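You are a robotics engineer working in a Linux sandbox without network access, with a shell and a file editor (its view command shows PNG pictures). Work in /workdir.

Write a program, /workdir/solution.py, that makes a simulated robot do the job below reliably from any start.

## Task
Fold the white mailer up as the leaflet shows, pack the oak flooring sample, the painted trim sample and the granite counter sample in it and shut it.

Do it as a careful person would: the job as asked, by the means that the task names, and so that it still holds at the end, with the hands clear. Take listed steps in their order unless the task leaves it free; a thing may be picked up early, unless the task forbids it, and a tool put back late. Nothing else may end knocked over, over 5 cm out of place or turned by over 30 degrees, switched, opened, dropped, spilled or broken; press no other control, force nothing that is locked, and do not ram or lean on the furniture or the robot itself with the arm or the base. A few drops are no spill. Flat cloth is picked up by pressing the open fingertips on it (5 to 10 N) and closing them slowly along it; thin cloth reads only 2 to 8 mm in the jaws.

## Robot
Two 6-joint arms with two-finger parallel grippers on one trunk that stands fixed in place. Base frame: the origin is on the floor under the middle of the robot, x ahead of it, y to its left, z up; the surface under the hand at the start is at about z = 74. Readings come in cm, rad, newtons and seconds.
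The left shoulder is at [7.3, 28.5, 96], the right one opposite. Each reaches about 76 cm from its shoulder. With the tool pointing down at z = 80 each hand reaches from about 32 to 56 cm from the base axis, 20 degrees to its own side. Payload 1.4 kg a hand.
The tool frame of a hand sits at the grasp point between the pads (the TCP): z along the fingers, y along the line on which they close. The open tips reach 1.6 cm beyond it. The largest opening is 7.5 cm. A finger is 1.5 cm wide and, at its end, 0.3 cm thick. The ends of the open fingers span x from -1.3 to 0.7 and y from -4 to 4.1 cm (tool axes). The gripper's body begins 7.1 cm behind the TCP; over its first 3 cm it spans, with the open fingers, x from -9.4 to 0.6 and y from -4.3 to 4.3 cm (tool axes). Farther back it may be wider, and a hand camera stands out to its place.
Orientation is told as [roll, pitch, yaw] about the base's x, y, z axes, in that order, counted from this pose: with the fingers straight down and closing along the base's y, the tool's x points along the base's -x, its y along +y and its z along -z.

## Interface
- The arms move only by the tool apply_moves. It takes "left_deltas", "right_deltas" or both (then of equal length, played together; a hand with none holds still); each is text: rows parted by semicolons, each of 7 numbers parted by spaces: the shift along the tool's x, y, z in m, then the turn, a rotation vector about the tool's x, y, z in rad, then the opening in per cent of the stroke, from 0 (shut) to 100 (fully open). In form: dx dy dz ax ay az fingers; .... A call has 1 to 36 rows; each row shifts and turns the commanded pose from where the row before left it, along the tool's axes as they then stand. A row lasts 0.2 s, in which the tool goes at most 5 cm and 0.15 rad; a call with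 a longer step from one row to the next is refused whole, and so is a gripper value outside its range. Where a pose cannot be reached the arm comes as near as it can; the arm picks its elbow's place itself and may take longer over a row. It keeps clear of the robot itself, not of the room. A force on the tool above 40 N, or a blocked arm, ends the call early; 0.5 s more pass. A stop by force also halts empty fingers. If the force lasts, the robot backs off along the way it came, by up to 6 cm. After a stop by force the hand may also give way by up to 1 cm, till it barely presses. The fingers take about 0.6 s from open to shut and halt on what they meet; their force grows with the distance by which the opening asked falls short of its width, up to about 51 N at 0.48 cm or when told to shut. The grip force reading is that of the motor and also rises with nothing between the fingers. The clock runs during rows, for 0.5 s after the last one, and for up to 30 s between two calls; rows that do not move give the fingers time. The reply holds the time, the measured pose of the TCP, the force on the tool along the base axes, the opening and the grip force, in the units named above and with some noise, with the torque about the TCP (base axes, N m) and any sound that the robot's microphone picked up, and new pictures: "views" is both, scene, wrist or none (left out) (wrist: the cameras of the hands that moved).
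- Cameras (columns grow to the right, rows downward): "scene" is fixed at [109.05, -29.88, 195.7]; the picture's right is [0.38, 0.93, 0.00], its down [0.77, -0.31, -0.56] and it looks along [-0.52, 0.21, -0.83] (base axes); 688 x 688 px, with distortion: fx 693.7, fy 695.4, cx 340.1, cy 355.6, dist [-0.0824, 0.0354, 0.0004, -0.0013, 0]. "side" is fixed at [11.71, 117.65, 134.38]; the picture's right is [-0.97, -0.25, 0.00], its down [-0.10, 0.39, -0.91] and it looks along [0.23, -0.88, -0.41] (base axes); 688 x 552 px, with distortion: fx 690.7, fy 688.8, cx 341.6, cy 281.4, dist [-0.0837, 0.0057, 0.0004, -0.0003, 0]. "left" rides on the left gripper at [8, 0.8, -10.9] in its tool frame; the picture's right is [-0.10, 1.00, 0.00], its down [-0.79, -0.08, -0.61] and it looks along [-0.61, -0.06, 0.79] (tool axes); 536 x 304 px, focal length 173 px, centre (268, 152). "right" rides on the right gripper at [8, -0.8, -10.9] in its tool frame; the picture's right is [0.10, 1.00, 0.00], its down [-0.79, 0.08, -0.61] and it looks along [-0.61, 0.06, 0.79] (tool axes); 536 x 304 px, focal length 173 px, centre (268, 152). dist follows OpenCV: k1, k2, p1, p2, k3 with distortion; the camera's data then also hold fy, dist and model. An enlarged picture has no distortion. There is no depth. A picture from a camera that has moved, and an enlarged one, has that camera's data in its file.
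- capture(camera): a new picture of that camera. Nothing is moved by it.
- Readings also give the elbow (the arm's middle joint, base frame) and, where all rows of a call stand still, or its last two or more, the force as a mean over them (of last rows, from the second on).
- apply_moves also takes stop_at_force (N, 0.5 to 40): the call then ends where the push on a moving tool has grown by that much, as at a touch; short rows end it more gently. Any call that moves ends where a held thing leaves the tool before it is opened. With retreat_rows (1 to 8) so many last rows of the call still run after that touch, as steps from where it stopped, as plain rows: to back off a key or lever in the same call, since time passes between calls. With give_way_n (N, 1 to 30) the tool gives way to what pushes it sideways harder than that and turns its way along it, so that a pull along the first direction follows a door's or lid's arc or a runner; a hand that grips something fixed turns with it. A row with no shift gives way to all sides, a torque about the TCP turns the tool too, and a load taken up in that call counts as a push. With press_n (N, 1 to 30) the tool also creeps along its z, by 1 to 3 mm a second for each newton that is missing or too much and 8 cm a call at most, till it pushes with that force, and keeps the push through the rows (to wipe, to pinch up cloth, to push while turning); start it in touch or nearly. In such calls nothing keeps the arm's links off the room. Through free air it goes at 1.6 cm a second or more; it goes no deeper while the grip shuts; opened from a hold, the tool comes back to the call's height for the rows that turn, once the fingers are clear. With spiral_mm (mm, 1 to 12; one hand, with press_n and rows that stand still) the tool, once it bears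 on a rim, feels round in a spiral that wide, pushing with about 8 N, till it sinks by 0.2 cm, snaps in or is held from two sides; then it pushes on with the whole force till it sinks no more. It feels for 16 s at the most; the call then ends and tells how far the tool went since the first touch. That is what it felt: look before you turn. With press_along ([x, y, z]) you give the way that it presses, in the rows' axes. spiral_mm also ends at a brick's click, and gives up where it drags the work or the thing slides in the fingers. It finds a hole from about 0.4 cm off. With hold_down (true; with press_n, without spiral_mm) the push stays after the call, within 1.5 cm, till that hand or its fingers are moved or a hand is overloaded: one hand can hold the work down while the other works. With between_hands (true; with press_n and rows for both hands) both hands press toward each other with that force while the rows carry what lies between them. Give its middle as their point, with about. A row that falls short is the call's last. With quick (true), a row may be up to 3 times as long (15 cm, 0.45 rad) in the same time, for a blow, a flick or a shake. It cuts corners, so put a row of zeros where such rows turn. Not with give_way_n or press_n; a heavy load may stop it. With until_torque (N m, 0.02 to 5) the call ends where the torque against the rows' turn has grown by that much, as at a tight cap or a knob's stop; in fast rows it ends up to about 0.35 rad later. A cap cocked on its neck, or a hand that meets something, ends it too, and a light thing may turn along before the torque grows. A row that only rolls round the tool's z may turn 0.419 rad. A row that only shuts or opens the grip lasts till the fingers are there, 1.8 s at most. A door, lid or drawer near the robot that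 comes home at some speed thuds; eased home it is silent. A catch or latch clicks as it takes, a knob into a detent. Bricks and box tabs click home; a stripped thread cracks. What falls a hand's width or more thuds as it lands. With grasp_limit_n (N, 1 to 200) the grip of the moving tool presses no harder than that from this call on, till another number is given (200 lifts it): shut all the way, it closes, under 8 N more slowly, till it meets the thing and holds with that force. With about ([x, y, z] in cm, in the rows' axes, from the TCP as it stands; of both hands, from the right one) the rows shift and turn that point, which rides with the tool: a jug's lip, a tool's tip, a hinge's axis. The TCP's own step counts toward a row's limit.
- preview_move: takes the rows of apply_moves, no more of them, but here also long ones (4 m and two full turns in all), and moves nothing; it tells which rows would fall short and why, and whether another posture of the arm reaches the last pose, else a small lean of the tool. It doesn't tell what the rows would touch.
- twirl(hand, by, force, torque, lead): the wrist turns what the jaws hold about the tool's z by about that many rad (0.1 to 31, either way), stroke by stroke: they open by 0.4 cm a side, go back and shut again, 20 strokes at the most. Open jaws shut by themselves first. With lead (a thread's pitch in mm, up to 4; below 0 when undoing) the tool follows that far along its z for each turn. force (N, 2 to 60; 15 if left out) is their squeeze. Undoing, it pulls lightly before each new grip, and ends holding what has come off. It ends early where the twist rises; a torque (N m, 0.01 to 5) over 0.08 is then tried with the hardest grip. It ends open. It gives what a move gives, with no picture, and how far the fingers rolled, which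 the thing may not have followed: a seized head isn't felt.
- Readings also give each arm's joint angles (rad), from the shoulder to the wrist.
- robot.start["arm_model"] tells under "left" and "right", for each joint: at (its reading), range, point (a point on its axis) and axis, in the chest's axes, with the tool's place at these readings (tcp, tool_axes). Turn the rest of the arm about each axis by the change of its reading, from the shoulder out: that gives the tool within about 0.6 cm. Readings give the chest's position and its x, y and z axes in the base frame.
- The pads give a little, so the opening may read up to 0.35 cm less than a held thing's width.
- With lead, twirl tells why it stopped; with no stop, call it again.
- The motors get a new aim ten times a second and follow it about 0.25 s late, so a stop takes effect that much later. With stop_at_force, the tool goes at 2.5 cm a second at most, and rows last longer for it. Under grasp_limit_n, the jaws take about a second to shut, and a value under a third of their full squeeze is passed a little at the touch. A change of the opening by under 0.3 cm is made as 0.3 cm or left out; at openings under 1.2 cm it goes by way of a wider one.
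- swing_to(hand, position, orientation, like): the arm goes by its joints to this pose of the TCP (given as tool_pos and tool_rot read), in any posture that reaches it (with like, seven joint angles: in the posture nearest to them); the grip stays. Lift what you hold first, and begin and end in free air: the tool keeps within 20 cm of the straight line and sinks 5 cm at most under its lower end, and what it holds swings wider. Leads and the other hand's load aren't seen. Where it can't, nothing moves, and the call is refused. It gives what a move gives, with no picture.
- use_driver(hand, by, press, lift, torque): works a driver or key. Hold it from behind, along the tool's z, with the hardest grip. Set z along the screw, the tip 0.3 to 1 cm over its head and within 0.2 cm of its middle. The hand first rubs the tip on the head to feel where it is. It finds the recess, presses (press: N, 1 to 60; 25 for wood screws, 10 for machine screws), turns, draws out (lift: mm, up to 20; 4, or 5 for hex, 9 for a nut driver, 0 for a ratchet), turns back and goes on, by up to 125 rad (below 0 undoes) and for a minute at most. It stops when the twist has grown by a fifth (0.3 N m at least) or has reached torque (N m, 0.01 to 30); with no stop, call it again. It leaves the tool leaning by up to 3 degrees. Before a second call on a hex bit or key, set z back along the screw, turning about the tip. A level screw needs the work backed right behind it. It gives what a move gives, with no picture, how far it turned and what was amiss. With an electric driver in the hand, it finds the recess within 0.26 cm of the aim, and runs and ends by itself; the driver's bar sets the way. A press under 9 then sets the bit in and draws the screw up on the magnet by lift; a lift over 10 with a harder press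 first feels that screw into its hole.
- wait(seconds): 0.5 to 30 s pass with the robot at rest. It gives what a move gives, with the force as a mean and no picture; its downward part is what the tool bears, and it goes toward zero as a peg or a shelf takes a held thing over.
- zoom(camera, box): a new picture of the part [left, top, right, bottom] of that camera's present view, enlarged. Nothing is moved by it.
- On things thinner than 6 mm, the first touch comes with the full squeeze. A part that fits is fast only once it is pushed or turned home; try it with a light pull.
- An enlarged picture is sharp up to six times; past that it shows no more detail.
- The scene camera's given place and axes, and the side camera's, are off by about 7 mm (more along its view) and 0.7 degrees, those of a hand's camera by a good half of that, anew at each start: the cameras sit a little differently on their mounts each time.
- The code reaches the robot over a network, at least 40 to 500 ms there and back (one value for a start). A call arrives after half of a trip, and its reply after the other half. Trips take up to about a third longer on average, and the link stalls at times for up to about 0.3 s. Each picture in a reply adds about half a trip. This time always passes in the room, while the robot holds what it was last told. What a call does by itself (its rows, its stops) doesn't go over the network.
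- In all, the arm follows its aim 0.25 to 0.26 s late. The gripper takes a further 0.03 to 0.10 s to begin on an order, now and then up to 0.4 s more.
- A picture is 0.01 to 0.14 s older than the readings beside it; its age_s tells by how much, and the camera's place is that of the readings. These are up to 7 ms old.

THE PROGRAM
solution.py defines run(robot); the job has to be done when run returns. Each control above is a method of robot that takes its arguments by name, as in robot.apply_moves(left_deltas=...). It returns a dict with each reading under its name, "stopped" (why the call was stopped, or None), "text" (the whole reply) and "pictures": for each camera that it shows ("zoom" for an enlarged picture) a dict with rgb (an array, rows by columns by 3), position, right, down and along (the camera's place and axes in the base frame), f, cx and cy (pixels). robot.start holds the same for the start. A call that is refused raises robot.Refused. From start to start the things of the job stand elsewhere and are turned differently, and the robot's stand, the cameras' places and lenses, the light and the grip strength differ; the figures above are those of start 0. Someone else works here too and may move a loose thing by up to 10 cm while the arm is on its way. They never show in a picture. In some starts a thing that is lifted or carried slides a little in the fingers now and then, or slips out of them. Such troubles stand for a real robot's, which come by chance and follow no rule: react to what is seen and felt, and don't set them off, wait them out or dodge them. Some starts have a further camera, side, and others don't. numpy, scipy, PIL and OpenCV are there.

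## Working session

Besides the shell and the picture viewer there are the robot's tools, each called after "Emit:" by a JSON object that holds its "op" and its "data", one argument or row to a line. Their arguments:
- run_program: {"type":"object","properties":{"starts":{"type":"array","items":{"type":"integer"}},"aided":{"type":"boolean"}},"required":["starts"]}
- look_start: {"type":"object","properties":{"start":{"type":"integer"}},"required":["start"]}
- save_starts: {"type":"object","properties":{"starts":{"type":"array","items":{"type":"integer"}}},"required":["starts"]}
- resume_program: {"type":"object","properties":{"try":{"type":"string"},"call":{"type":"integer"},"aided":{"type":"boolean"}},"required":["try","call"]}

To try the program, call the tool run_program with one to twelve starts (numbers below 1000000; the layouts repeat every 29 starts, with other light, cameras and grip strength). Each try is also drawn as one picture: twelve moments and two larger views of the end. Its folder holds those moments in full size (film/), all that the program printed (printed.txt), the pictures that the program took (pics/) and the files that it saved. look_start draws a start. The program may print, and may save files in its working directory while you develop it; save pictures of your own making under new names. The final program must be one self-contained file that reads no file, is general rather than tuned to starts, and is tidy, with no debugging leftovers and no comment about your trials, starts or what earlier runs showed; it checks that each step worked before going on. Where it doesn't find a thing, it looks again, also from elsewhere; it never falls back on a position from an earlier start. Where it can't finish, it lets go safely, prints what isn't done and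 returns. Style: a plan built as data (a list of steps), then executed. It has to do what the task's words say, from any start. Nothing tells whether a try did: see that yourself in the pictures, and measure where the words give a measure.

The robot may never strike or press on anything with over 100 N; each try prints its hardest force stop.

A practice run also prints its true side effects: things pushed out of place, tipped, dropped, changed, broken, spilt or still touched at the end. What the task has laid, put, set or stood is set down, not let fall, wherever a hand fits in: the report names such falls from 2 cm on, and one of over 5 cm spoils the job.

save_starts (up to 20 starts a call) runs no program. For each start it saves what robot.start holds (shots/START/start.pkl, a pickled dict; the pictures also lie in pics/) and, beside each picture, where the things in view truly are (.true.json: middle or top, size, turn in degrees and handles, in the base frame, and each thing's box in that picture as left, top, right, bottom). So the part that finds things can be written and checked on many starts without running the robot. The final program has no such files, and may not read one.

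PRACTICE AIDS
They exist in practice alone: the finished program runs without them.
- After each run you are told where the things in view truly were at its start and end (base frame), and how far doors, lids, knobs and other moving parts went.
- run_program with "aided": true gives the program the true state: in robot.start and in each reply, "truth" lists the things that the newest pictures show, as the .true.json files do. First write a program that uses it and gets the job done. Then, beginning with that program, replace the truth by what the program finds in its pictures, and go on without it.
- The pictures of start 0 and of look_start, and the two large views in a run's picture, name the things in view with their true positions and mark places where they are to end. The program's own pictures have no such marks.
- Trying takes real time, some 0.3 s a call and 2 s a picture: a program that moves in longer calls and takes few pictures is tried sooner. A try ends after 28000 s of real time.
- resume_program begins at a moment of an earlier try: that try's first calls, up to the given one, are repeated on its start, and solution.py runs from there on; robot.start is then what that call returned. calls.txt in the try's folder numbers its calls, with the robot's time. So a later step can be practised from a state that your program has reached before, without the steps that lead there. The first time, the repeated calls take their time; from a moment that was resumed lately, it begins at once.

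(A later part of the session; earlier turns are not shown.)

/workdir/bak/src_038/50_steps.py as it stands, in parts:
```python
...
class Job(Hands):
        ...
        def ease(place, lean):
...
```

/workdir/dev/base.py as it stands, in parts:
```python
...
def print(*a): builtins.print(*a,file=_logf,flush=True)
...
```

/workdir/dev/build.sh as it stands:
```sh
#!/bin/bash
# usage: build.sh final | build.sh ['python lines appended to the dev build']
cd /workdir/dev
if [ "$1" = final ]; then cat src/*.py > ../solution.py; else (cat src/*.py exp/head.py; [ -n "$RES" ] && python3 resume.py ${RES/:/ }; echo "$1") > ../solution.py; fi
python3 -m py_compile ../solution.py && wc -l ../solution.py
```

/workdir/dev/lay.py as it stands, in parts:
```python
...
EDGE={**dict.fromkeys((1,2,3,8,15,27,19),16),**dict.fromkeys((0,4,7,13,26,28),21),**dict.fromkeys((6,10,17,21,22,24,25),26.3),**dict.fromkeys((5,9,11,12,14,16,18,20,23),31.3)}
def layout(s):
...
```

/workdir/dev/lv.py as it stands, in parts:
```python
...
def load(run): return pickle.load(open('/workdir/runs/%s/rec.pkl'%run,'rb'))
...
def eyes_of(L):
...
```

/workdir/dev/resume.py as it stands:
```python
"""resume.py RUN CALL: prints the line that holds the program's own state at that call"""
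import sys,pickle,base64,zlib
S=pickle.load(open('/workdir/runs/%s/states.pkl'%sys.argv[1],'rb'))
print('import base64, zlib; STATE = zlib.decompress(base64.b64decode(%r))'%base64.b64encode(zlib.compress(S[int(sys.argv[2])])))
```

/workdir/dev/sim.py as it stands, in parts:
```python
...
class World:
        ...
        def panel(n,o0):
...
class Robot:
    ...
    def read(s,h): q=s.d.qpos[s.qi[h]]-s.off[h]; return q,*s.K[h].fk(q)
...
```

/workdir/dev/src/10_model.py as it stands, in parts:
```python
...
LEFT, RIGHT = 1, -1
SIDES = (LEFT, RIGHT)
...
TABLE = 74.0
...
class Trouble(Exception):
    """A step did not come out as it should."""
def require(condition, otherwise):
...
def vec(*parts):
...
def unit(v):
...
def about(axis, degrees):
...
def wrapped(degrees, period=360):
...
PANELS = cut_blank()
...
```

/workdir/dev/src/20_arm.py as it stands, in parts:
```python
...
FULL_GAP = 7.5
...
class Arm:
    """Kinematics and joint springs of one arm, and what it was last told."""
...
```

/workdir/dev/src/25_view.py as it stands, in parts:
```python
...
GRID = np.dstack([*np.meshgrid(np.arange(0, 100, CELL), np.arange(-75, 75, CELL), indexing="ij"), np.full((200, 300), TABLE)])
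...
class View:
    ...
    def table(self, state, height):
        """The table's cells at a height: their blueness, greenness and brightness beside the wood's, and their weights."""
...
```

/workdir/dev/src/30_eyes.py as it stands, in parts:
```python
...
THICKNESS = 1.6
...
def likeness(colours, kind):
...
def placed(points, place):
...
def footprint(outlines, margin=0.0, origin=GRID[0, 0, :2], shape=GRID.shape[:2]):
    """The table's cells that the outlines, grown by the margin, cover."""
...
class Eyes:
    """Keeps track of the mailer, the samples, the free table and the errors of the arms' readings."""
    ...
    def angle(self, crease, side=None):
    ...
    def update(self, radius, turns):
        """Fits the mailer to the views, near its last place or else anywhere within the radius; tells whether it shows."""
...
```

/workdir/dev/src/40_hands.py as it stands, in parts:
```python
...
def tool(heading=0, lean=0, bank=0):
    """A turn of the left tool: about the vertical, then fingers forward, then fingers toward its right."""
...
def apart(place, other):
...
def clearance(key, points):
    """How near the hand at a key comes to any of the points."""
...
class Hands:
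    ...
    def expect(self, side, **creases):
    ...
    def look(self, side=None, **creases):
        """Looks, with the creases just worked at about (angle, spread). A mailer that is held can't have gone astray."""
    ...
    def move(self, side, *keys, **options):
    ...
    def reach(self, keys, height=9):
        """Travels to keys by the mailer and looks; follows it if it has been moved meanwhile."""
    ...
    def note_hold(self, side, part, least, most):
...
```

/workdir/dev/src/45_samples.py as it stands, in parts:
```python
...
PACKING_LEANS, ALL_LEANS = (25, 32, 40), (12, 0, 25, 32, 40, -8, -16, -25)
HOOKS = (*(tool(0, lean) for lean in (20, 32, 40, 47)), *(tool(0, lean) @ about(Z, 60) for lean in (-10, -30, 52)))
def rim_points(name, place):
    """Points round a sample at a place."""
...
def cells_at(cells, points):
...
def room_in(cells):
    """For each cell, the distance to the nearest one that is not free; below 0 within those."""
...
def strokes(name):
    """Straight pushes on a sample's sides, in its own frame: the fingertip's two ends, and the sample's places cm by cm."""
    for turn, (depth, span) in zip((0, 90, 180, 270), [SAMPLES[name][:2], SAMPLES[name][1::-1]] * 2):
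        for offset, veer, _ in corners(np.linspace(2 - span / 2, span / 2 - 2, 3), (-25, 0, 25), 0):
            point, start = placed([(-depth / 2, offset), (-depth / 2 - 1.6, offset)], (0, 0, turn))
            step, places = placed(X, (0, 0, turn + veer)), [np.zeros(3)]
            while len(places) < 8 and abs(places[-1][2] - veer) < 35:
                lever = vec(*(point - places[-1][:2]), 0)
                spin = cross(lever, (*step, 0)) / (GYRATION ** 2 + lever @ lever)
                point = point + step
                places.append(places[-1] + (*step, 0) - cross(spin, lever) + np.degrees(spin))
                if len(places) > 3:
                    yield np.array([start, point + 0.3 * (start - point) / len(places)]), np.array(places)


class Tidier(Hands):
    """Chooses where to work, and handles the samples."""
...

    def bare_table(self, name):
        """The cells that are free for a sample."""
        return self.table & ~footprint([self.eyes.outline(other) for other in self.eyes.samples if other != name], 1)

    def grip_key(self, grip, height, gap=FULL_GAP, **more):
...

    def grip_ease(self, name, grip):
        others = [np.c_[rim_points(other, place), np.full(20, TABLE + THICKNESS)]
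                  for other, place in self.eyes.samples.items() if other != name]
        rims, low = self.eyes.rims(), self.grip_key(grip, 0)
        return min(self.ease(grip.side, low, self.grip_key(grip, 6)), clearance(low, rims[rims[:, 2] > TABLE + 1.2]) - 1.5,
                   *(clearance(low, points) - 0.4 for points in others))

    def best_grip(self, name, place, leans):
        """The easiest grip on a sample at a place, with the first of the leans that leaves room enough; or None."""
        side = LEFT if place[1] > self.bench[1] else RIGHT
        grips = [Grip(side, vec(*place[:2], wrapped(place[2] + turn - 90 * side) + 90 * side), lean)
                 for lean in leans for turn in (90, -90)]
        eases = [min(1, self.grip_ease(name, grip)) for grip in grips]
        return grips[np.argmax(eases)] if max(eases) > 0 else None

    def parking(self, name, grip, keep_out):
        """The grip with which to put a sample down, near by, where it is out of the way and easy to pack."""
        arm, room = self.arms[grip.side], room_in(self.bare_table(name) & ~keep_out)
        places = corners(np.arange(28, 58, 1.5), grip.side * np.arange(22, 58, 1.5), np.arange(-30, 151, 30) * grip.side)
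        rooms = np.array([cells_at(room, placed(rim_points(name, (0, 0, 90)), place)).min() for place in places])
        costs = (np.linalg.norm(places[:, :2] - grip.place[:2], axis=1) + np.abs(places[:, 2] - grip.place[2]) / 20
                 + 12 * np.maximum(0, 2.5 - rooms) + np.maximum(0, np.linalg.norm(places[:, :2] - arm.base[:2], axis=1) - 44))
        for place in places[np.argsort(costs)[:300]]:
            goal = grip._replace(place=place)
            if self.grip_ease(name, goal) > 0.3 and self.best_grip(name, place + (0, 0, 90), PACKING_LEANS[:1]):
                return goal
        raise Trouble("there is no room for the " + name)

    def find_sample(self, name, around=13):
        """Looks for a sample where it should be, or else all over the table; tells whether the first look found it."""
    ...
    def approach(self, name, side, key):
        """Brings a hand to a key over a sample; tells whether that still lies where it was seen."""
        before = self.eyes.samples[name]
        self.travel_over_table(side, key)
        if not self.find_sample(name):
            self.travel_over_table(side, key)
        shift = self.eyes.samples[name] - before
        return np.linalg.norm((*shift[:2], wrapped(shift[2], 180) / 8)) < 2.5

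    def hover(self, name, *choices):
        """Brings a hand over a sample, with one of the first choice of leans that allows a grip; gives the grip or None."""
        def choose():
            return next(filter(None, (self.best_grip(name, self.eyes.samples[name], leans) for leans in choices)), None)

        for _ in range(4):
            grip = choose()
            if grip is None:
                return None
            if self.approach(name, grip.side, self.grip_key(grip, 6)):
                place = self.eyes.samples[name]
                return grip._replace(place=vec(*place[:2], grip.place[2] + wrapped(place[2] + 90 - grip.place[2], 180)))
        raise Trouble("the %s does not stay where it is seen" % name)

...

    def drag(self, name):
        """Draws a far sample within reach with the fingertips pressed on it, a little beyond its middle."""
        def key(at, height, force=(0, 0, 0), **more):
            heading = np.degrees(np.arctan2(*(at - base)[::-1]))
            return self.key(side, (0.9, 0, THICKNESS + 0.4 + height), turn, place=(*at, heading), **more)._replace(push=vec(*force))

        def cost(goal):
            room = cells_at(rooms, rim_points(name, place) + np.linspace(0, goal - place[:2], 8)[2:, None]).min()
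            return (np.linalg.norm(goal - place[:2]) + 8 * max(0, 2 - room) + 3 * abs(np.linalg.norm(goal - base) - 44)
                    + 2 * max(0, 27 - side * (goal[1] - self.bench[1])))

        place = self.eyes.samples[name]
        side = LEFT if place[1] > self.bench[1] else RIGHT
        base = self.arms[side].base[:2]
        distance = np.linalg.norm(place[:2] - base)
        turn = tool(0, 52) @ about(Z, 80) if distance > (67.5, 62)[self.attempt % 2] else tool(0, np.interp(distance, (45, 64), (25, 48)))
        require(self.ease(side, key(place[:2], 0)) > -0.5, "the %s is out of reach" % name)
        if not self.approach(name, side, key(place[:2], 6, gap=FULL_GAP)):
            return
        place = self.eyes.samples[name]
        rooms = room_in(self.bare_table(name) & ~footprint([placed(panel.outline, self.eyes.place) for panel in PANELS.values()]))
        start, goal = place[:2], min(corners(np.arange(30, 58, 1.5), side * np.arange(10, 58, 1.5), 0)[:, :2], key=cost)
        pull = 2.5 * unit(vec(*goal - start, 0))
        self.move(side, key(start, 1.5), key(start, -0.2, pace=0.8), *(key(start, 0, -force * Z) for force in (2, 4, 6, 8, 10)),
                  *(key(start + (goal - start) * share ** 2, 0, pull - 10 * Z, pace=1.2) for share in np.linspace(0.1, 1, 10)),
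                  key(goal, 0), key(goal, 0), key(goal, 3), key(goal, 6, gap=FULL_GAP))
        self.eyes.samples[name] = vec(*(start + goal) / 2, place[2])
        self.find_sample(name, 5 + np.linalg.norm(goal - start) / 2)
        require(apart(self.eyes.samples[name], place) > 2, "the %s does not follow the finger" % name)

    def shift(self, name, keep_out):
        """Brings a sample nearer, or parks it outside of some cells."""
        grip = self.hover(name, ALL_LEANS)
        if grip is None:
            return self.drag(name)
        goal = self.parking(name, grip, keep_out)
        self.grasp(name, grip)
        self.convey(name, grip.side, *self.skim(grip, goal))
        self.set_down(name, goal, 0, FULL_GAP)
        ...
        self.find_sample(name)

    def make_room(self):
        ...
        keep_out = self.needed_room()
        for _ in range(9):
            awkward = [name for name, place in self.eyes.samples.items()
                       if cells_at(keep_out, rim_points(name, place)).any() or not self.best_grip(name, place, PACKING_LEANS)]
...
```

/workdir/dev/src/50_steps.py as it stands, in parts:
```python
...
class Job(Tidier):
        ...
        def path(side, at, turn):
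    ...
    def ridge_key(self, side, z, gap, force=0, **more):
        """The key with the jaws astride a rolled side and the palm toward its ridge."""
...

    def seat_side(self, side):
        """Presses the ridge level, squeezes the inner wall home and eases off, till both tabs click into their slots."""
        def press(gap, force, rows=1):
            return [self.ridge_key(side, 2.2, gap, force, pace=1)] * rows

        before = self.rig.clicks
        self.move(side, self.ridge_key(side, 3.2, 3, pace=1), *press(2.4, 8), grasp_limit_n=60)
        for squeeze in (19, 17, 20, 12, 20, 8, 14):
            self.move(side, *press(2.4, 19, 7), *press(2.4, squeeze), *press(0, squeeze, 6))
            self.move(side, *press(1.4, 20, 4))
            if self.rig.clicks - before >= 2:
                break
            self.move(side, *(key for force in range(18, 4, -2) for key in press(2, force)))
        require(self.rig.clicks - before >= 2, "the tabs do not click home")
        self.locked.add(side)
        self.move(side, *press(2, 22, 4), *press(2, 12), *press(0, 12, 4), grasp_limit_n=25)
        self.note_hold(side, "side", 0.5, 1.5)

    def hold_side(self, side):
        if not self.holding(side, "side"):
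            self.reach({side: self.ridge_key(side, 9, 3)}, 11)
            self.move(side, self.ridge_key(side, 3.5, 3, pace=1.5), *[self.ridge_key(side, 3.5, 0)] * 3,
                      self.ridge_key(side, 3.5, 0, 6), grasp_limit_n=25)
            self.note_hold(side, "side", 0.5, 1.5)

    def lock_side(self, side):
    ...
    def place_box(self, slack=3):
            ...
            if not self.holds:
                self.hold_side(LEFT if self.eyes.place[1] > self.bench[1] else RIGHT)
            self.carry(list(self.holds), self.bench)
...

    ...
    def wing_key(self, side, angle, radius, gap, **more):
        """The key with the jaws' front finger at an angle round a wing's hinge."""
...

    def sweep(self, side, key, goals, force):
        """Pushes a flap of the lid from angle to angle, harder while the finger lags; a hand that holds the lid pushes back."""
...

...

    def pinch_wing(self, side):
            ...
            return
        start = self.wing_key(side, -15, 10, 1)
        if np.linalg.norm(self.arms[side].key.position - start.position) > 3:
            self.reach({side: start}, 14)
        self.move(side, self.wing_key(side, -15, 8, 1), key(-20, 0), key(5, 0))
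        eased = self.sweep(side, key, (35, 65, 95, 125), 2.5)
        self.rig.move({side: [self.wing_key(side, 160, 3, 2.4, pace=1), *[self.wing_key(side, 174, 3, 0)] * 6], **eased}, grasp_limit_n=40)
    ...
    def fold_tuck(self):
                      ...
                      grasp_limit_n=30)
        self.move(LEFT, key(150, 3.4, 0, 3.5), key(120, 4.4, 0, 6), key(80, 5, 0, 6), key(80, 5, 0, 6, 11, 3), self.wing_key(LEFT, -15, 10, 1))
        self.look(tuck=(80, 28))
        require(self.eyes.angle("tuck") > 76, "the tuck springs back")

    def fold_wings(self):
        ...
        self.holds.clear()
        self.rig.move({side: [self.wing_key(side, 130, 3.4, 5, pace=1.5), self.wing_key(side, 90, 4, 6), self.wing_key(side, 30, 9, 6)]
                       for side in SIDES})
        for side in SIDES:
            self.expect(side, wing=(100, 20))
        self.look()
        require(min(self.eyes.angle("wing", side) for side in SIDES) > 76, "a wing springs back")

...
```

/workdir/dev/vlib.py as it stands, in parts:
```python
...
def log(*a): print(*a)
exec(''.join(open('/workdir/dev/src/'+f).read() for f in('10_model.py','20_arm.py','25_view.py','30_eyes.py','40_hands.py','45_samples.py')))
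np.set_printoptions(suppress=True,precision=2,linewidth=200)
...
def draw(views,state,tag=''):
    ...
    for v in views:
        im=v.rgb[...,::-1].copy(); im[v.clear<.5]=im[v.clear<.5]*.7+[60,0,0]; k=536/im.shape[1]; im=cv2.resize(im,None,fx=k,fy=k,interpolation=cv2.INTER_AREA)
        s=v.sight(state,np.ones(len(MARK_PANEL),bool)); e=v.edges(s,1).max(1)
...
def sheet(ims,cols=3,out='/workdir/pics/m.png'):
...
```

```bash
cd /workdir/dev; python3 - <<'EOF'
import re
def sub(f,a,b,n=1):
    s=open('src/'+f).read(); assert s.count(a)>=1,(f,a); assert n==0 or s.count(a)==n,(f,a,s.count(a)); open('src/'+f,'w').write(s.replace(a,b))
def between(f,a,b,new):
    s=open('src/'+f).read(); i=s.index(a); j=s.index(b,i); open('src/'+f,'w').write(s[:i]+new+s[j:])
S='45_samples.py'
sub(S,"yield np.array([start, point + 0.3 * (start - point) / len(places)]), np.array(places)","yield (start, start + len(places) * step), np.array(places)")
sub(S,"(GYRATION ** 2 + lever @ lever)","(np.hypot(depth, span) ** 2 / 13 + lever @ lever)")
between(S,"    def grip_ease(","    def best_grip(",'''    def ease_at(self, name, side, key):
        """The room that a hand has at a key by a sample, with the mailer and the other samples round it."""
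        others = [np.c_[rim_points(other, place), np.full(20, TABLE + THICKNESS)]
                  for other, place in self.eyes.samples.items() if other != name]
        rims = self.eyes.rims()
        return min(self.ease(side, key, key._replace(position=key.position + 6 * Z)),
                   clearance(key, rims[rims[:, 2] > TABLE + 1.2]) - 1.5, *(clearance(key, points) - 0.4 for points in others))

''')
sub(S,"min(1, self.grip_ease(name, grip))","min(1, self.ease_at(name, side, self.grip_key(grip, 0)))")
sub(S,"if self.grip_ease(name, goal) > 0.3 and","if self.ease_at(name, goal.side, self.grip_key(goal, 0)) > 0.3 and")
sub(S,'''        side = LEFT if place[1] > self.bench[1] else RIGHT
        grips =''','''        side = self.side_of(place)
        grips =''')
sub(S,'''    def bare_table(self, name):''','''    def side_of(self, place):
        return LEFT if place[1] > self.bench[1] else RIGHT

    def bare_table(self, name):''')
sub('50_steps.py',"self.hold_side(LEFT if self.eyes.place[1] > self.bench[1] else RIGHT)","self.hold_side(self.side_of(self.eyes.place))")
sub(S,'''        shift = self.eyes.samples[name] - before
        return np.linalg.norm((*shift[:2], wrapped(shift[2], 180) / 8)) < 2.5''','''        return np.linalg.norm((self.eyes.samples[name] - before) * (1, 1, 0.125)) < 2.5''')
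sub(S,'''            grip = choose()
            if grip is None:''','''            grip, before = choose(), self.eyes.samples[name]
            if grip is None:''')
sub(S,'''                place = self.eyes.samples[name]
                return grip._replace(place=vec(*place[:2], grip.place[2] + wrapped(place[2] + 90 - grip.place[2], 180)))''','''                return grip._replace(place=grip.place + self.eyes.samples[name] - before)''')
between(S,"    def drag(","    def shift(",'''    def hook_key(self, side, point, hook, height=0, **more):
        """The key with the fingertips at a point of the table, leaning on the line from the shoulder."""
        heading = np.degrees(np.arctan2(*(point - self.arms[side].base[:2])[::-1]))
        return self.key(side, (0, 0, 0.4 + height), hook, place=(*point, heading), **more)

    def best_stroke(self, name, side):
        """The push within reach that takes a sample over bare table farthest toward where it is easily gripped."""
        def cost(stroke):
            places = [vec(*placed(on, place), place[2] + on[2]) for on in stroke[1][2:]]
            room = min(cells_at(rooms, rim_points(name, on)).min() for on in places)
            away = places[-1][:2] - self.arms[side].base[:2]
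            askew = np.abs(placed(Y, (0, 0, places[-1][2])) @ unit(away))
            return abs(np.linalg.norm(away) - 42) + 2 * askew + 3 * max(0, 1 - room) + max(0, 1 - cells_at(rooms, placed(stroke[0][0], place)))

        place = self.eyes.samples[name]
        rooms = room_in(self.bare_table(name) & ~footprint([placed(panel.outline, self.eyes.place) for panel in PANELS.values()]))
        choices = sorted(strokes(name), key=cost)
        for hooks in (HOOKS[:-1], HOOKS[-1:]):
            for ends, places in choices[:len(choices) // 2]:
                for hook in hooks:
                    if all(self.ease_at(name, side, self.hook_key(side, end, hook)) > -0.4 for end in placed(ends, place)):
                        return ends, hook, places[-1]
        raise Trouble("the %s is out of reach" % name)

    def nudge(self, name):
        """Hooks the shut fingers behind a sample that no grip reaches, and pushes it some way along the table."""
        side = self.side_of(self.eyes.samples[name])
        ends, hook, goal = self.best_stroke(name, side)
        if self.approach(name, side, self.hook_key(side, placed(ends[0], self.eyes.samples[name]), hook, 7, gap=FULL_GAP)):
            place = self.eyes.samples[name]
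            start, end = placed(ends, place)
            self.move(side, self.hook_key(side, start, hook, 3.5), self.hook_key(side, start, hook, pace=0.9),
                      *(self.hook_key(side, point, hook, push=-2.5 * Z, pace=0.9) for point in (start, start, start, end, end)),
                      self.hook_key(side, end, hook), self.hook_key(side, end, hook, 4), self.hook_key(side, end, hook, 8, gap=FULL_GAP))
            self.eyes.samples[name] = vec(*placed(goal, place), place[2] + goal[2])
            self.find_sample(name)
            require(apart(self.eyes.samples[name], place) > 1.5, "the %s does not follow the fingers" % name)

''')
sub(S,"return self.drag(name)","return self.nudge(name)")
sub(S,"for _ in range(9):\n            awkward","for _ in range(12):\n            awkward")
T='50_steps.py'
between(T,"    def seat_side(","    def hold_side(",'''    def seat_side(self, side):
        """Squeezes the inner wall over its slots and presses the ridge down in a light grip, till both tabs click home."""
        def press(gap, force, rows=1):
            return [self.ridge_key(side, 2.2, gap, force, pace=1)] * rows

        def home():
            return self.rig.clicks - before >= 2

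        before = self.rig.clicks
        self.expect(side, outer_wall=(70, 20), wall_top=(45, 15), inner_wall=(85, 20))
        self.move(side, self.ridge_key(side, 3.2, 3, pace=1), *press(2.6, 4), grasp_limit_n=60)
        for force, grip in ((4, 5), (12, 3), (0, 8), (18, 2), (8, 5), (15, 10)):
            self.move(side, *press(0, force, 7), grasp_limit_n=60)
            self.move(side, *press(0, force, 2), *press(0, 20, 7), grasp_limit_n=grip)
            if not home():
                self.move(side, *press(1.4, 20, 4))
            if home():
                break
            self.move(side, *press(2.4, 19, 5), *press(2.4, 8), grasp_limit_n=60)
        require(home(), "the tabs do not click home")
        self.locked.add(side)
        self.move(side, *press(2, 22, 4), *press(2, 12), *press(0, 12, 4), grasp_limit_n=25)
        self.note_hold(side, "side", 0.5, 1.5)

''')
sub(T,'''        self.move(LEFT, key(150, 3.4, 0, 3.5), key(120, 4.4, 0, 6), key(80, 5, 0, 6), key(80, 5, 0, 6, 11, 3), self.wing_key(LEFT, -15, 10, 1))
        self.look(tuck=(80, 28))
        require(self.eyes.angle("tuck") > 76, "the tuck springs back")''','''        pinched = 0.4 < self.arms[LEFT].gap < 3.8
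        self.move(LEFT, key(150, 3.4, 0, 3.5), key(120, 4.4, 0, 6), key(80, 5, 0, 6), key(80, 5, 0, 6, 11, 3), self.watch_key(LEFT))
        self.look(tuck=(82, 12) if pinched else (60, 30))
        require(self.eyes.angle("tuck") > (60 if pinched else 74), "the tuck springs back")''')
sub(T,'''self.wing_key(side, 90, 4, 6), self.wing_key(side, 30, 9, 6)]
                       for side in SIDES})''','''self.wing_key(side, 90, 4, 6), self.wing_key(side, 30, 9, 6),
                              self.watch_key(side)] for side in SIDES})''')
sub(T,"self.expect(side, wing=(100, 20))","self.expect(side, wing=(100, 13))")
sub(T,'for side in SIDES) > 76, "a wing springs back")','for side in SIDES) > 65, "a wing springs back")')
sub(T,'''    def sweep(self, side, key, goals, force):''','''    def watch_key(self, side):
        """The key from which a hand's camera sees the standing lid's flaps."""
        return self.key(side, (-1, 17, 21), tool(-75, 62), 6)

    def sweep(self, side, key, goals, force):''')
sub(T,'''        start = self.wing_key(side, -15, 10, 1)
        if np.linalg.norm(self.arms[side].key.position - start.position) > 3:
            self.reach({side: start}, 14)
        self.move(side, self.wing_key(side, -15, 8, 1), key(-20, 0), key(5, 0))''','''        start = self.wing_key(side, -15, 10, 1)
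        if np.linalg.norm(self.arms[side].key.position - start.position) > 3:
            self.reach({side: start}, 14)
        behind = np.clip(self.eyes.angle("wing", side), -20, 0)
        self.move(side, self.wing_key(side, behind - 15, 8, 1), key(behind - 20, 0), key(5, 0))''')
EOF
sed -i 's/v.clear<.5/v.open_depth<399/g' vlib.py
cat > nd.py <<'EOF'
"""offline: plans the nudges for far and near samples on a bare table"""
from vlib import *
import lay
class E:
    def __init__(s,p,S): s.place=p; s.samples=S; s.state=np.r_[p,np.zeros(34)]
    rims=Eyes.rims; outline=Eyes.outline
def trial(s,over={}):
    p,S=lay.layout(s); S={n:vec(*q) for n,(q,_) in S.items()}; S.update({n:vec(*over[n[:3]]) for n in S if n[:3] in over})
    J=Tidier.__new__(Tidier); J.eyes=E(vec(*p),S); J.arms={}
    for side in SIDES: a=Arm.__new__(Arm); a.side,a.base=side,vec(6,30*side,96); J.arms[side]=a
    J.bench=vec(38,0,0); e=lay.EDGE[s]; J.table=(GRID[...,0]>e)&(GRID[...,0]<e+47)&(np.abs(GRID[...,1])<60)
    for n in S:
        for k in range(6):
            q=S[n]; side=J.side_of(q)
            if J.best_grip(n,q,ALL_LEANS):
                if k: print('    ok',q)
                break
            t=time.time()
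            try: ends,hook,goal=J.best_stroke(n,side)
            except Trouble as x: print(s,n,q,x); break
            print(s,n[:5],q,'r%.1f'%np.linalg.norm(q[:2]-J.arms[side].base[:2]),'hook',[i for i,h in enumerate(HOOKS) if h is hook],np.round(np.array(ends).ravel(),1),goal,'%.1fs'%(time.time()-t))
            S[n]=vec(*placed(goal,q),q[2]+goal[2])
for s in (9,11,12,14,16,18,20,23,24,8,15): trial(s)
for q in ((20.9,-28.3,30),(20,-30,90),(20.5,-33,60),(21,-25,120)): trial(8,{'gra':q})
for q in ((74,-24,90),(73,-30,0),(72,-35,45),(70,-10,0)): trial(11,{'pai':q})
EOF
python3 nd.py
```

```text
9 paint [ 63.4 -22.9 -78. ] r57.8 hook [1] [ 0.   4.3 -0.  -3.7] [-0. -7.  0.] 0.0s
    ok [ 56.55 -24.36 -78.  ]
9 grani [ 66.3 -35.2 -69. ] r60.5 hook [2] [ 0.   4.1 -0.  -3.9] [-0. -7.  0.] 0.0s
    ok [ 59.76 -37.71 -69.  ]
11 paint [ 72.6 -24.2 117. ] r66.9 hook [3] [-6.1  0.7 -2.1  0.7] [ 2.93 -0.37 -4.78] 0.1s
11 paint [ 71.6  -21.42 112.22] r66.2 hook [2] [ 6.1 -0.7  2.5  1. ] [-2.79  0.59  8.61] 0.1s
11 paint [ 72.11 -24.22 120.83] r66.4 hook [3] [-6.1  0.7 -2.1  0.7] [ 2.93 -0.37 -4.78] 0.1s
11 paint [ 70.93 -21.52 116.04] r65.5 hook [2] [6.1 0.7 2.1 0.7] [-2.93 -0.37  4.78] 0.1s
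11 paint [ 72.56 -23.98 120.83] r66.8 hook [3] [ 6.1 -0.7  2.1 -0.7] [-2.93  0.37 -4.78] 0.1s
11 paint [ 73.74 -26.69 116.04] r67.8 hook [6] [-0.  -4.3  0.   3.7] [0. 7. 0.] 0.2s
12 paint [ 67.7 -20.8 141. ] r62.4 hook [3] [-2.5 -4.3  0.9  3. ] [  4.1    4.62 -32.23] 0.0s
12 paint [ 61.61 -21.81 108.77] r56.2 hook [1] [-0.  -4.3  0.   0.7] [0. 4. 0.] 0.0s
    ok [ 57.82 -23.1  108.77]
20 paint [  68.8  -13.9 -134. ] r64.8 hook [3] [ 0.   4.3 -0.  -3.7] [-0. -7.  0.] 0.1s
    ok [  63.76   -9.04 -134.  ]
8 grani [ 20.9 -28.3  30. ] r15.0 hook [5] [ 0.   4.1 -0.  -3.9] [-0. -7.  0.] 0.1s
    ok [ 24.4  -34.36  30.  ]
8 grani [ 20. -30.  90.] r14.0 hook [5] [ 5.4  0.5 -2.6  0.5] [-6.73 -1.06 16.4 ] 0.0s
8 grani [ 21.06 -36.73 106.4 ] r16.5 hook [5] [ 5.4  0.5 -2.6  0.5] [-6.73 -1.06 16.4 ] 0.0s
    ok [ 23.98 -42.88 122.81]
8 grani [ 20.5 -33.   60. ] r14.8 hook [5] [-5.4  0.5  2.6  0.5] [  6.73  -1.06 -16.4 ] 0.0s
    ok [ 24.78 -27.71  43.6 ]
8 grani [ 21. -25. 120.] r15.8 hook [5] [ 0.   4.1 -0.  -3.9] [-0. -7.  0.] 0.0s
    ok [ 27.06 -21.5  120.  ]
11 paint [ 74. -24.  90.] r68.3 hook [3] [-6.1 -0.7 -1.6  1.4] [  3.7    0.71 -12.34] 0.1s
11 paint [ 73.29 -20.3   77.66] r68.0 hook [3] [-6.1 -0.7 -2.5  1. ] [ 2.79  0.59 -8.61] 0.1s
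11 paint [ 73.31 -17.45  69.05] r68.5 hook [3] [-6.1 -0.7 -2.1 -0.7] [2.93 0.37 4.78] 0.1s
11 paint [ 74.01 -14.58  73.83] r69.7 hook [3] [-6.1 -0.7 -2.5  1. ] [ 2.79  0.59 -8.61] 0.1s
11 paint [ 74.22 -11.74  65.22] r70.6 hook [3] [-6.1 -0.7 -2.5  1. ] [ 2.79  0.59 -8.61] 0.1s
11 paint [74.86 -8.96 56.61] r72.0 hook [6] [-6.1 -0.7 -2.1 -0.7] [2.93 0.37 4.78] 0.2s
11 paint [ 73. -30.   0.] r67.0 hook [3] [-0.  -4.3 -1.7 -0.7] [ -0.59   2.66 -14.4 ] 0.1s
11 paint [ 72.41 -27.34 -14.4 ] r66.5 hook [3] [ 2.5 -4.3 -0.9  3. ] [-4.1   4.62 32.23] 0.1s
    ok [ 69.59 -21.84  17.83]
11 paint [ 72. -35.  45.] r66.2 hook [3] [-2.5 -4.3 -2.5  1.7] [  1.32   2.84 -39.37] 0.1s
    ok [ 70.92 -32.06   5.63]
11 paint [ 70. -10.   0.] r67.1 hook [3] [ 0.   4.3 -0.  -3.7] [-0. -7.  0.] 0.1s
11 paint [ 70. -17.   0.] r65.3 hook [3] [ 2.5  4.3 -0.9 -3. ] [ -4.1   -4.62 -32.23] 0.0s
    ok [ 65.9  -21.62 -32.23]
```

```bash
cd /workdir/dev; python3 - <<'EOF'
def sub(f,a,b,n=1):
    s=open('src/'+f).read(); assert s.count(a)>=1,(f,a); assert n==0 or s.count(a)==n,(f,a,s.count(a)); open('src/'+f,'w').write(s.replace(a,b))
def between(f,a,b,new):
    s=open('src/'+f).read(); i=s.index(a); j=s.index(b,i); open('src/'+f,'w').write(s[:i]+new+s[j:])
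S='45_samples.py'
between(S,"HOOKS =","\n\n",'''# The fingers' turns for hooking a sample, by lean and roll, and how much worse than the others each one bites.
HOOKS = [(tool(0, lean) @ about(Z, roll), drawback) for lean, roll, drawback in (
    (20, 0, 0), (32, 0, 0), (40, 0, 0), (47, 0, 0), (-10, 60, 0), (-30, 60, 0), (50, 30, 1), (52, 70, 3.5))]''')
between(S,"    def best_stroke(","    def nudge(",'''    def best_stroke(self, name, side):
        """The push within reach that takes a sample over bare table farthest toward where it is easily gripped."""
        def cost(start, path):
            places = [vec(*placed(on, place), place[2] + on[2]) for on in path[2:]]
            room = min(cells_at(rooms, placed(start, place)), *(cells_at(rooms, rim_points(name, on)).min() for on in places))
            away = places[-1][:2] - self.arms[side].base[:2]
            askew = abs(placed(Y, (0, 0, places[-1][2])) @ unit(away))
            return abs(np.linalg.norm(away) - 42) + 2 * askew + 2 * max(0, 0.5 - room)

        place = self.eyes.samples[name]
        rooms = room_in(self.bare_table(name) & ~footprint([placed(panel.outline, self.eyes.place) for panel in PANELS.values()]))
        pushes = [(cost(ends[0], path), ends, path[-1]) for ends, path in strokes(name)]
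        choices = [(price + drawback, ends, hook, goal) for price, ends, goal in pushes for hook, drawback in HOOKS]
        for _, ends, hook, goal in sorted(choices, key=lambda choice: choice[0])[:len(choices) // 2]:
            keys = [self.hook_key(side, end, hook) for end in placed(ends, place)]
            if self.ease(side, *keys) > -0.4 and min(self.ease_at(name, side, key) for key in keys) > -0.4:
                return ends, hook, goal
        raise Trouble("the %s is out of reach" % name)

''')
EOF
sed -i 's/for i,h in enumerate(HOOKS) if h is hook/for i,h in enumerate(HOOKS) if h[0] is hook/' nd.py; python3 nd.py
```

```text
9 paint [ 63.4 -22.9 -78. ] r57.8 hook [1] [ 0.   4.3 -0.  -3.7] [-0. -7.  0.] 0.0s
    ok [ 56.55 -24.36 -78.  ]
9 grani [ 66.3 -35.2 -69. ] r60.5 hook [2] [ 0.   4.1 -0.  -3.9] [-0. -7.  0.] 0.0s
    ok [ 59.76 -37.71 -69.  ]
11 paint [ 72.6 -24.2 117. ] r66.9 hook [7] [-0.  -4.3  0.   3.7] [0. 7. 0.] 0.0s
11 paint [ 66.36 -27.38 117.  ] r60.4 hook [2] [-0.  -4.3  0.   3.7] [0. 7. 0.] 0.0s
    ok [ 60.13 -30.56 117.  ]
12 paint [ 67.7 -20.8 141. ] r62.4 hook [3] [-2.5 -4.3  0.9  3. ] [  4.1    4.62 -32.23] 0.0s
12 paint [ 61.61 -21.81 108.77] r56.2 hook [1] [-0.  -4.3  0.   0.7] [0. 4. 0.] 0.0s
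    ok [ 57.82 -23.1  108.77]
20 paint [  68.8  -13.9 -134. ] r64.8 hook [6] [-2.5  4.3  0.9 -3. ] [ 4.1  -4.62 32.23] 0.0s
20 paint [  62.63  -13.64 -101.77] r58.9 hook [2] [-6.1  0.7  1.9  0.7] [  6.68  -1.17 -15.27] 0.0s
    ok [  60.12  -19.94 -117.03]
8 grani [ 20.9 -28.3  30. ] r15.0 hook [5] [ 0.   4.1 -0.  -3.9] [-0. -7.  0.] 0.0s
    ok [ 24.4  -34.36  30.  ]
8 grani [ 20. -30.  90.] r14.0 hook [5] [ 5.4  0.5 -2.6  0.5] [-6.73 -1.06 16.4 ] 0.0s
8 grani [ 21.06 -36.73 106.4 ] r16.5 hook [5] [ 5.4  0.5 -2.6  0.5] [-6.73 -1.06 16.4 ] 0.0s
    ok [ 23.98 -42.88 122.81]
8 grani [ 20.5 -33.   60. ] r14.8 hook [5] [-5.4  0.5  2.6  0.5] [  6.73  -1.06 -16.4 ] 0.0s
    ok [ 24.78 -27.71  43.6 ]
8 grani [ 21. -25. 120.] r15.8 hook [5] [ 0.   4.1 -0.  -3.9] [-0. -7.  0.] 0.0s
    ok [ 27.06 -21.5  120.  ]
11 paint [ 74. -24.  90.] r68.3 hook [6] [ 6.1 -0.7 -1.9 -0.7] [ -6.68   1.17 -15.27] 0.1s
11 paint [ 72.83 -30.68  74.73] r66.8 hook [7] [-0.  -4.3  0.   3.7] [0. 7. 0.] 0.0s
11 paint [ 66.08 -28.84  74.73] r60.1 hook [2] [-0.  -4.3  0.   3.7] [0. 7. 0.] 0.0s
    ok [ 59.32 -26.99  74.73]
11 paint [ 73. -30.   0.] r67.0 hook [6] [ 2.5 -4.3 -0.9  3. ] [-4.1   4.62 32.23] 0.0s
    ok [ 68.9  -25.38  32.23]
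11 paint [ 72. -35.  45.] r66.2 hook [6] [-0.  -4.3  0.   3.7] [0. 7. 0.] 0.0s
    ok [ 67.05 -30.05  45.  ]
11 paint [ 70. -10.   0.] r67.1 hook [3] [ 0.   4.3 -0.  -3.7] [-0. -7.  0.] 0.0s
11 paint [ 70. -17.   0.] r65.3 hook [3] [ 2.5  4.3 -0.9 -3. ] [ -4.1   -4.62 -32.23] 0.0s
    ok [ 65.9  -21.62 -32.23]
```

```bash
cd /workdir/dev; ./build.sh 'TRIES=5'; (GAP=1 N=200 python3 pre.py 12 > /tmp/p12.txt 2>&1 &) ; GAP=1 N=200 python3 pre.py 11 > /tmp/p11.txt 2>&1; sleep 20; grep -E "==|TROUBLE|find|Trace|Error|END|tuck=|lw=" /tmp/p12.txt | cut -c1-170 | head -70; tail -3 /tmp/p11.txt | cut -c1-600;  grep -E "TROUBLE|Trace|Error" /tmp/p11.txt | cut -c1-170
```

```text
1897 ../solution.py
== find the mailer and the samples call 0 t0
     find oak f [50.5 34.4  5. ] d [-0.2 -0.   1. ]
     find paint [ 67.7 -20.5 141.7] d [-0.   0.3  0.7]
     find grani [ 55.5 -44.  132.5] d [0.2 0.1 1.5]
== make room for the folding call 8 t7
  L2 c12 t11 find_sample<approach q0.85 [43.  -4.8 18.1] d [-0.   0.1  0.1]
     find paint NONE d [-0.   0.3  0.7]
     find paint [ 67.5 -20.5 142.5] d [-0.2  0.3  1.5]
  L5 c25 t28 find_sample<nudge q0.84 [43.  -4.9 18.1] d [0.  0.  0.1]
     find paint [ 62.  -23.7 129. ] d [ 0.2  0.2 -4.8]
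  L6 c29 t32 find_sample<approach q0.86 [43.1 -4.9 18.1] d [0.1 0.  0.1]
     find paint [ 61.7 -23.6 134. ] d [-0.1  0.3  0.2]
  L7 c38 t44 find_sample<shift q0.86 [43.  -4.8 18.1] d [0.  0.1 0.1]
     find paint [ 47.8 -35.5   0. ] d [-0.2  0.1  0.1]
== lay out the blank call 38 t44
== crease the left back ear call 54 t62
== crease the left inner wall call 72 t87
== crease the right back ear call 81 t99
== crease the right inner wall call 99 t124
== stand the front wall up call 108 t137
== fold the right front ear in call 139 t189
== fold the left front ear in call 148 t204
== raise the back wall call 162 t220
== roll the left side over and lock it call 187 t249
== roll the right side over and lock it call 210 t277
== stand the box free call 234 t309
== pack the oak flooring sample call 239 t314
  L49 c244 t320 find_sample<approach q0.79 [38.9 -0.5  0.8] d [-0.   0.1  0. ]
     find oak f [50.8 34.5  5. ] d [0.  0.1 1. ]
== pack the painted trim sample call 255 t341
  L51 c260 t348 find_sample<approach q0.79 [38.8 -0.5  1.1] d [-0.1  0.1  0.2]
     find paint [ 47.8 -35.5   0. ] d [-0.2  0.1  0.1]
== pack the granite counter sample call 272 t369
  L53 c277 t376 find_sample<approach q0.79 [38.8 -0.5  1.1] d [-0.1  0.1  0.2]
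     find grani [ 55.2 -43.8 132.5] d [-0.1  0.4  1.5]
== fold the tuck call 289 t400
  L59 c325 t445 fold_tuck q0.82 [38.3  0.9 -3. ] d [-0.   0.1 -0. ] tuck=81(81)
== fold the wings call 325 t445
  L61 c340 t463 fold_wings q0.85 [38.6  0.4 -2.7] d [ 0.  0. -0.] lw=92(98) rw=103(103)
== shut the lid call 340 t463
  L63 c349 t471 lower_lid<shut_lid q0.73 [38.3  0.1 -1.1] d [ 0.1 -0.1  0.1] lid=35(36) tuck=115(109)
  L66 c363 t487 shut_lid q0.88 [ 37.3  -0.  -12.1] d [ 0.2 -0.1 -0. ] tuck=106(103)
  TROUBLE the lid springs up @ shut_lid call 363 | l tip [-17.6  34.   16. ] gap 7.50 F [5.  0.7 0.9] | r tip [-2.1 38.2 16. ] gap 7.50 F [ 2.   0.4 -2.4]
== shut the lid attempt 1 call 368 t491
  L69 c377 t502 lower_lid<shut_lid q0.60 [ 37.9  -0.3 -14.1] d [ 0.3 -0.2 -0. ] lid=43(58) tuck=105(82) rw=87(103)
  L71 c385 t507 lower_lid<shut_lid q0.76 [ 38.4  -0.4 -16.1] d [ 0.3 -0.1  0.1] lid=77(78) tuck=125(78)
  L72 c391 t518 shut_lid q0.86 [ 38.4  -0.2 -16.1] d [ 0.3 -0.1 -0. ] lid=55(55) tuck=56(55) rwt=99(80)
  TROUBLE the lid springs up @ shut_lid call 391 | l tip [-20.6  32.2  15.9] gap 7.50 F [5.  0.6 0.9] | r tip [-0.1 38.5 15.8] gap 7.50 F [ 0.9  0.7 -3.4]
== shut the lid attempt 2 call 396 t522
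  L75 c405 t532 lower_lid<shut_lid q0.62 [ 38.6  -0.4 -17. ] d [ 0.3 -0.1  0.1] lid=40(64) tuck=107(55)
  L76 c409 t534 lower_lid<shut_lid q0.63 [ 38.6  -0.4 -17.1] d [ 0.3 -0.2  0.1] lid=41(77) tuck=127(55)
  L78 c419 t548 shut_lid q0.84 [36.6  1.3 -6.8] d [ 0.3 -0.1  0.1] lid=55(56) tuck=56(55)
  TROUBLE the lid springs up @ shut_lid call 419 | l tip [-13.   33.9  16. ] gap 7.50 F [5.  0.6 0.8] | r tip [-4.4 39.2 15.9] gap 7.50 F [-4.3  2.5 -2. ]
== shut the lid attempt 3 call 424 t553
  L81 c433 t562 lower_lid<shut_lid q0.54 LOST [36.5  1.1 -6.7] d [ 0.2 -0.1  0.2] lid=43(64) tuck=105(55)
  L82 c437 t564 lower_lid<shut_lid q0.58 [36.5  1.1 -6.6] d [ 0.2 -0.1  0.3] lid=46(76) tuck=121(55)
  L83 c441 t567 lower_lid<shut_lid q0.60 [36.5  1.2 -6.7] d [ 0.2 -0.1  0.2] lid=67(87) tuck=129(54)
  L84 c447 t578 shut_lid q0.75 [35.5  1.6 -1.2] d [ 0.2  0.  -0. ] lid=55(56) tuck=95(53)
  TROUBLE the lid springs up @ shut_lid call 447 | l tip [-9.  36.3 16. ] gap 7.50 F [4.9 0.9 0.8] | r tip [-7.9 37.4 15.8] gap 7.50 F [ 1.   0.7 -3.4]
== let go call 447 t578
END t582 calls 449
Could not shut the lid: the lid springs up. Not done: shut the lid.
{'hh': (4.3, 'lpbase', 'rrail', 162.9), 'beam': (3.1, 'rw2', 'beam', 519.9)} 143s
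{('lnbase', 'innerL'): (2, 248), ('lrail', 'topL'): (25, 268), ('rpweb', 'wingR'): (5, 274), ('rrail', 'topR'): (44, 294), ('rnbase', 'outerR'): (11, 294), ('lrail', 'wingL'): (5, 402), ('rpweb', 'tuck'): (11, 423)}
  TROUBLE the lid springs up @ shut_lid call 357 | l tip [-19.   33.1  16.1] gap 7.50 F [5.  0.7 0.9] | r tip [ 1.8 37.8 15.9] gap 7.50 F [ 1.   0.7 -3.4]
  TROUBLE the lid springs up @ shut_lid call 385 | l tip [-22.9  30.4  15.9] gap 7.50 F [5.  0.6 0.9] | r tip [ 3.6 38.3 15.9] gap 7.50 F [-4.2  2.6 -2. ]
  TROUBLE the lid springs up @ shut_lid call 413 | l tip [-10.2  35.8  16. ] gap 7.50 F [5.  0.5 0.9] | r tip [-5.8 37.8 15.8] gap 7.50 F [-4.2  2.7 -2. ]
  TROUBLE the lid springs up @ shut_lid call 441 | l tip [-4.7 36.7 15.8] gap 7.50 F [ 1.1 -0.7 -3.3] | r tip [-8.2 36.9 15.8] gap 7.50 F [ 1.   0.7 -3.4]
```

```bash
cd /workdir/dev; sed -i 's/hook, 7, gap=FULL_GAP))/hook, 12, gap=FULL_GAP))/; s/self.hook_key(side, end, hook, 8, gap=FULL_GAP)/self.hook_key(side, end, hook, 12, gap=FULL_GAP)/' src/45_samples.py; ./build.sh 'STOP="lay out"'; (N=200 python3 pre.py 12 > /tmp/p12.txt 2>&1 &) ; N=200 python3 pre.py 11 > /tmp/p11.txt 2>&1; N=200 python3 pre.py 20 > /tmp/p20.txt 2>&1; grep -hE "TROUBLE|find|Trace|Error|END|tuck=|lw=|^\{" /tmp/p12.txt /tmp/p11.txt /tmp/p20.txt | grep -v "  L" | cut -c1-170 | head -70; ./build.sh 'TRIES=5'; mkdir -p ../bak; rm -rf ../bak/src_041; cp -r src ../bak/src_041
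```

```text
1897 ../solution.py
== find the mailer and the samples call 0 t0
     find oak f [50.5 34.4  5. ] d [-0.2 -0.   1. ]
     find paint [ 67.7 -20.5 141.7] d [-0.   0.3  0.7]
     find grani [ 55.5 -44.  132.5] d [0.2 0.1 1.5]
     find paint NONE d [-0.   0.3  0.7]
     find paint [ 67.5 -20.5 142.5] d [-0.2  0.3  1.5]
     find paint [ 61.9 -23.6 131.2] d [ 0.   0.2 -1.9]
     find paint [ 61.7 -23.5 133.3] d [-0.2  0.3  0.2]
     find paint [ 47.8 -35.5   0. ] d [-0.1  0.1  0.3]
END t44 calls 38
{} 15s
{}
== find the mailer and the samples call 0 t0
     find oak f [ 57.  37. 155.] d [-0.6  0.  -1. ]
     find paint [ 72.  -24.  117.5] d [-0.6  0.2  0.5]
     find grani [ 46.  -35.3 106.7] d [-0.4  0.3 -1.3]
     find paint [ 72.5 -24.2 116. ] d [-0.1  0.  -1. ]
     find paint [ 66.5 -27.5 130. ] d [-0.3  0.4 -3. ]
     find paint [ 66.6 -27.6 130. ] d [-0.2  0.2 -3. ]
     find paint [ 59.9 -28.7 118.6] d [-0.5  0.7 -0.8]
END t27 calls 24
{} 11s
{}
== find the mailer and the samples call 0 t0
     find oak f [53.5 47.  60. ] d [-0.2  0.1  0. ]
     find paint [ 68.7 -13.8  46.7] d [-0.1  0.1  0.7]
     find grani [ 50.1 -25.   20. ] d [-0.1  0.3  2. ]
     find grani [ 50.2 -25.   18.3] d [-0.   0.3  0.3]
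     find grani [ 49.  -32.5   0. ] d [0.3 0.1 0.1]
     find paint [ 69. -14.  45.] d [ 0.2 -0.1 -1. ]
     find paint [ 64.9 -19.4  57.5] d [ 0.3 -0.1  0.3]
     find paint [ 64.5 -19.5  57.5] d [-0.1 -0.2  0.3]
     find paint [ 49.5 -41.5   0. ] d [-0.1  0.1 -0.2]
END t48 calls 43
{} 12s
{}
1897 ../solution.py
```

```bash
cd /workdir/dev; cat > fs.py <<'EOF'
"""fs.py DIR L#: views of a look and their table maps"""
from lv import *
d=sys.argv[1] if sys.argv[1][0]=='/' else '/workdir/runs/'+sys.argv[1]
rec,looks=pickle.load(open(d+'/rec.pkl','rb')); ims=[]
for k in sys.argv[3:]:
    L=looks[int(k)]; E=eyes_of(L); ims+=draw(E.views,L['state'],'L'+k)
    for v in E.views:
        c,w=v.table(L['state'],0.65*THICKNESS); own,wood=likeness(c,sys.argv[2]),likeness(c,'wood'); e=(own-wood)/(own+wood+.1)
        im=np.uint8(np.dstack([np.minimum(w/8,1)*255,np.clip(e,0,1)*255*(w>0),np.clip(-e,0,1)*160*(w>0)]))[::-1,::-1][20:172,16:284]
        ims.append(cv2.resize(im,(536,304),interpolation=0))
sheet(ims)
EOF
python3 fs.py /tmp/pre12 sage 2; python3 - <<'EOF'
import cv2; cv2.imwrite('/tmp/a.png',cv2.imread('/workdir/pics/m.png'))
EOF
python3 fs.py 039_start9 sage 2; python3 - <<'EOF'
import cv2,numpy as np; cv2.imwrite('/workdir/pics/m.png',np.vstack([cv2.imread('/tmp/a.png'),cv2.imread('/workdir/pics/m.png')]))
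EOF
```

```text
(no output)
```

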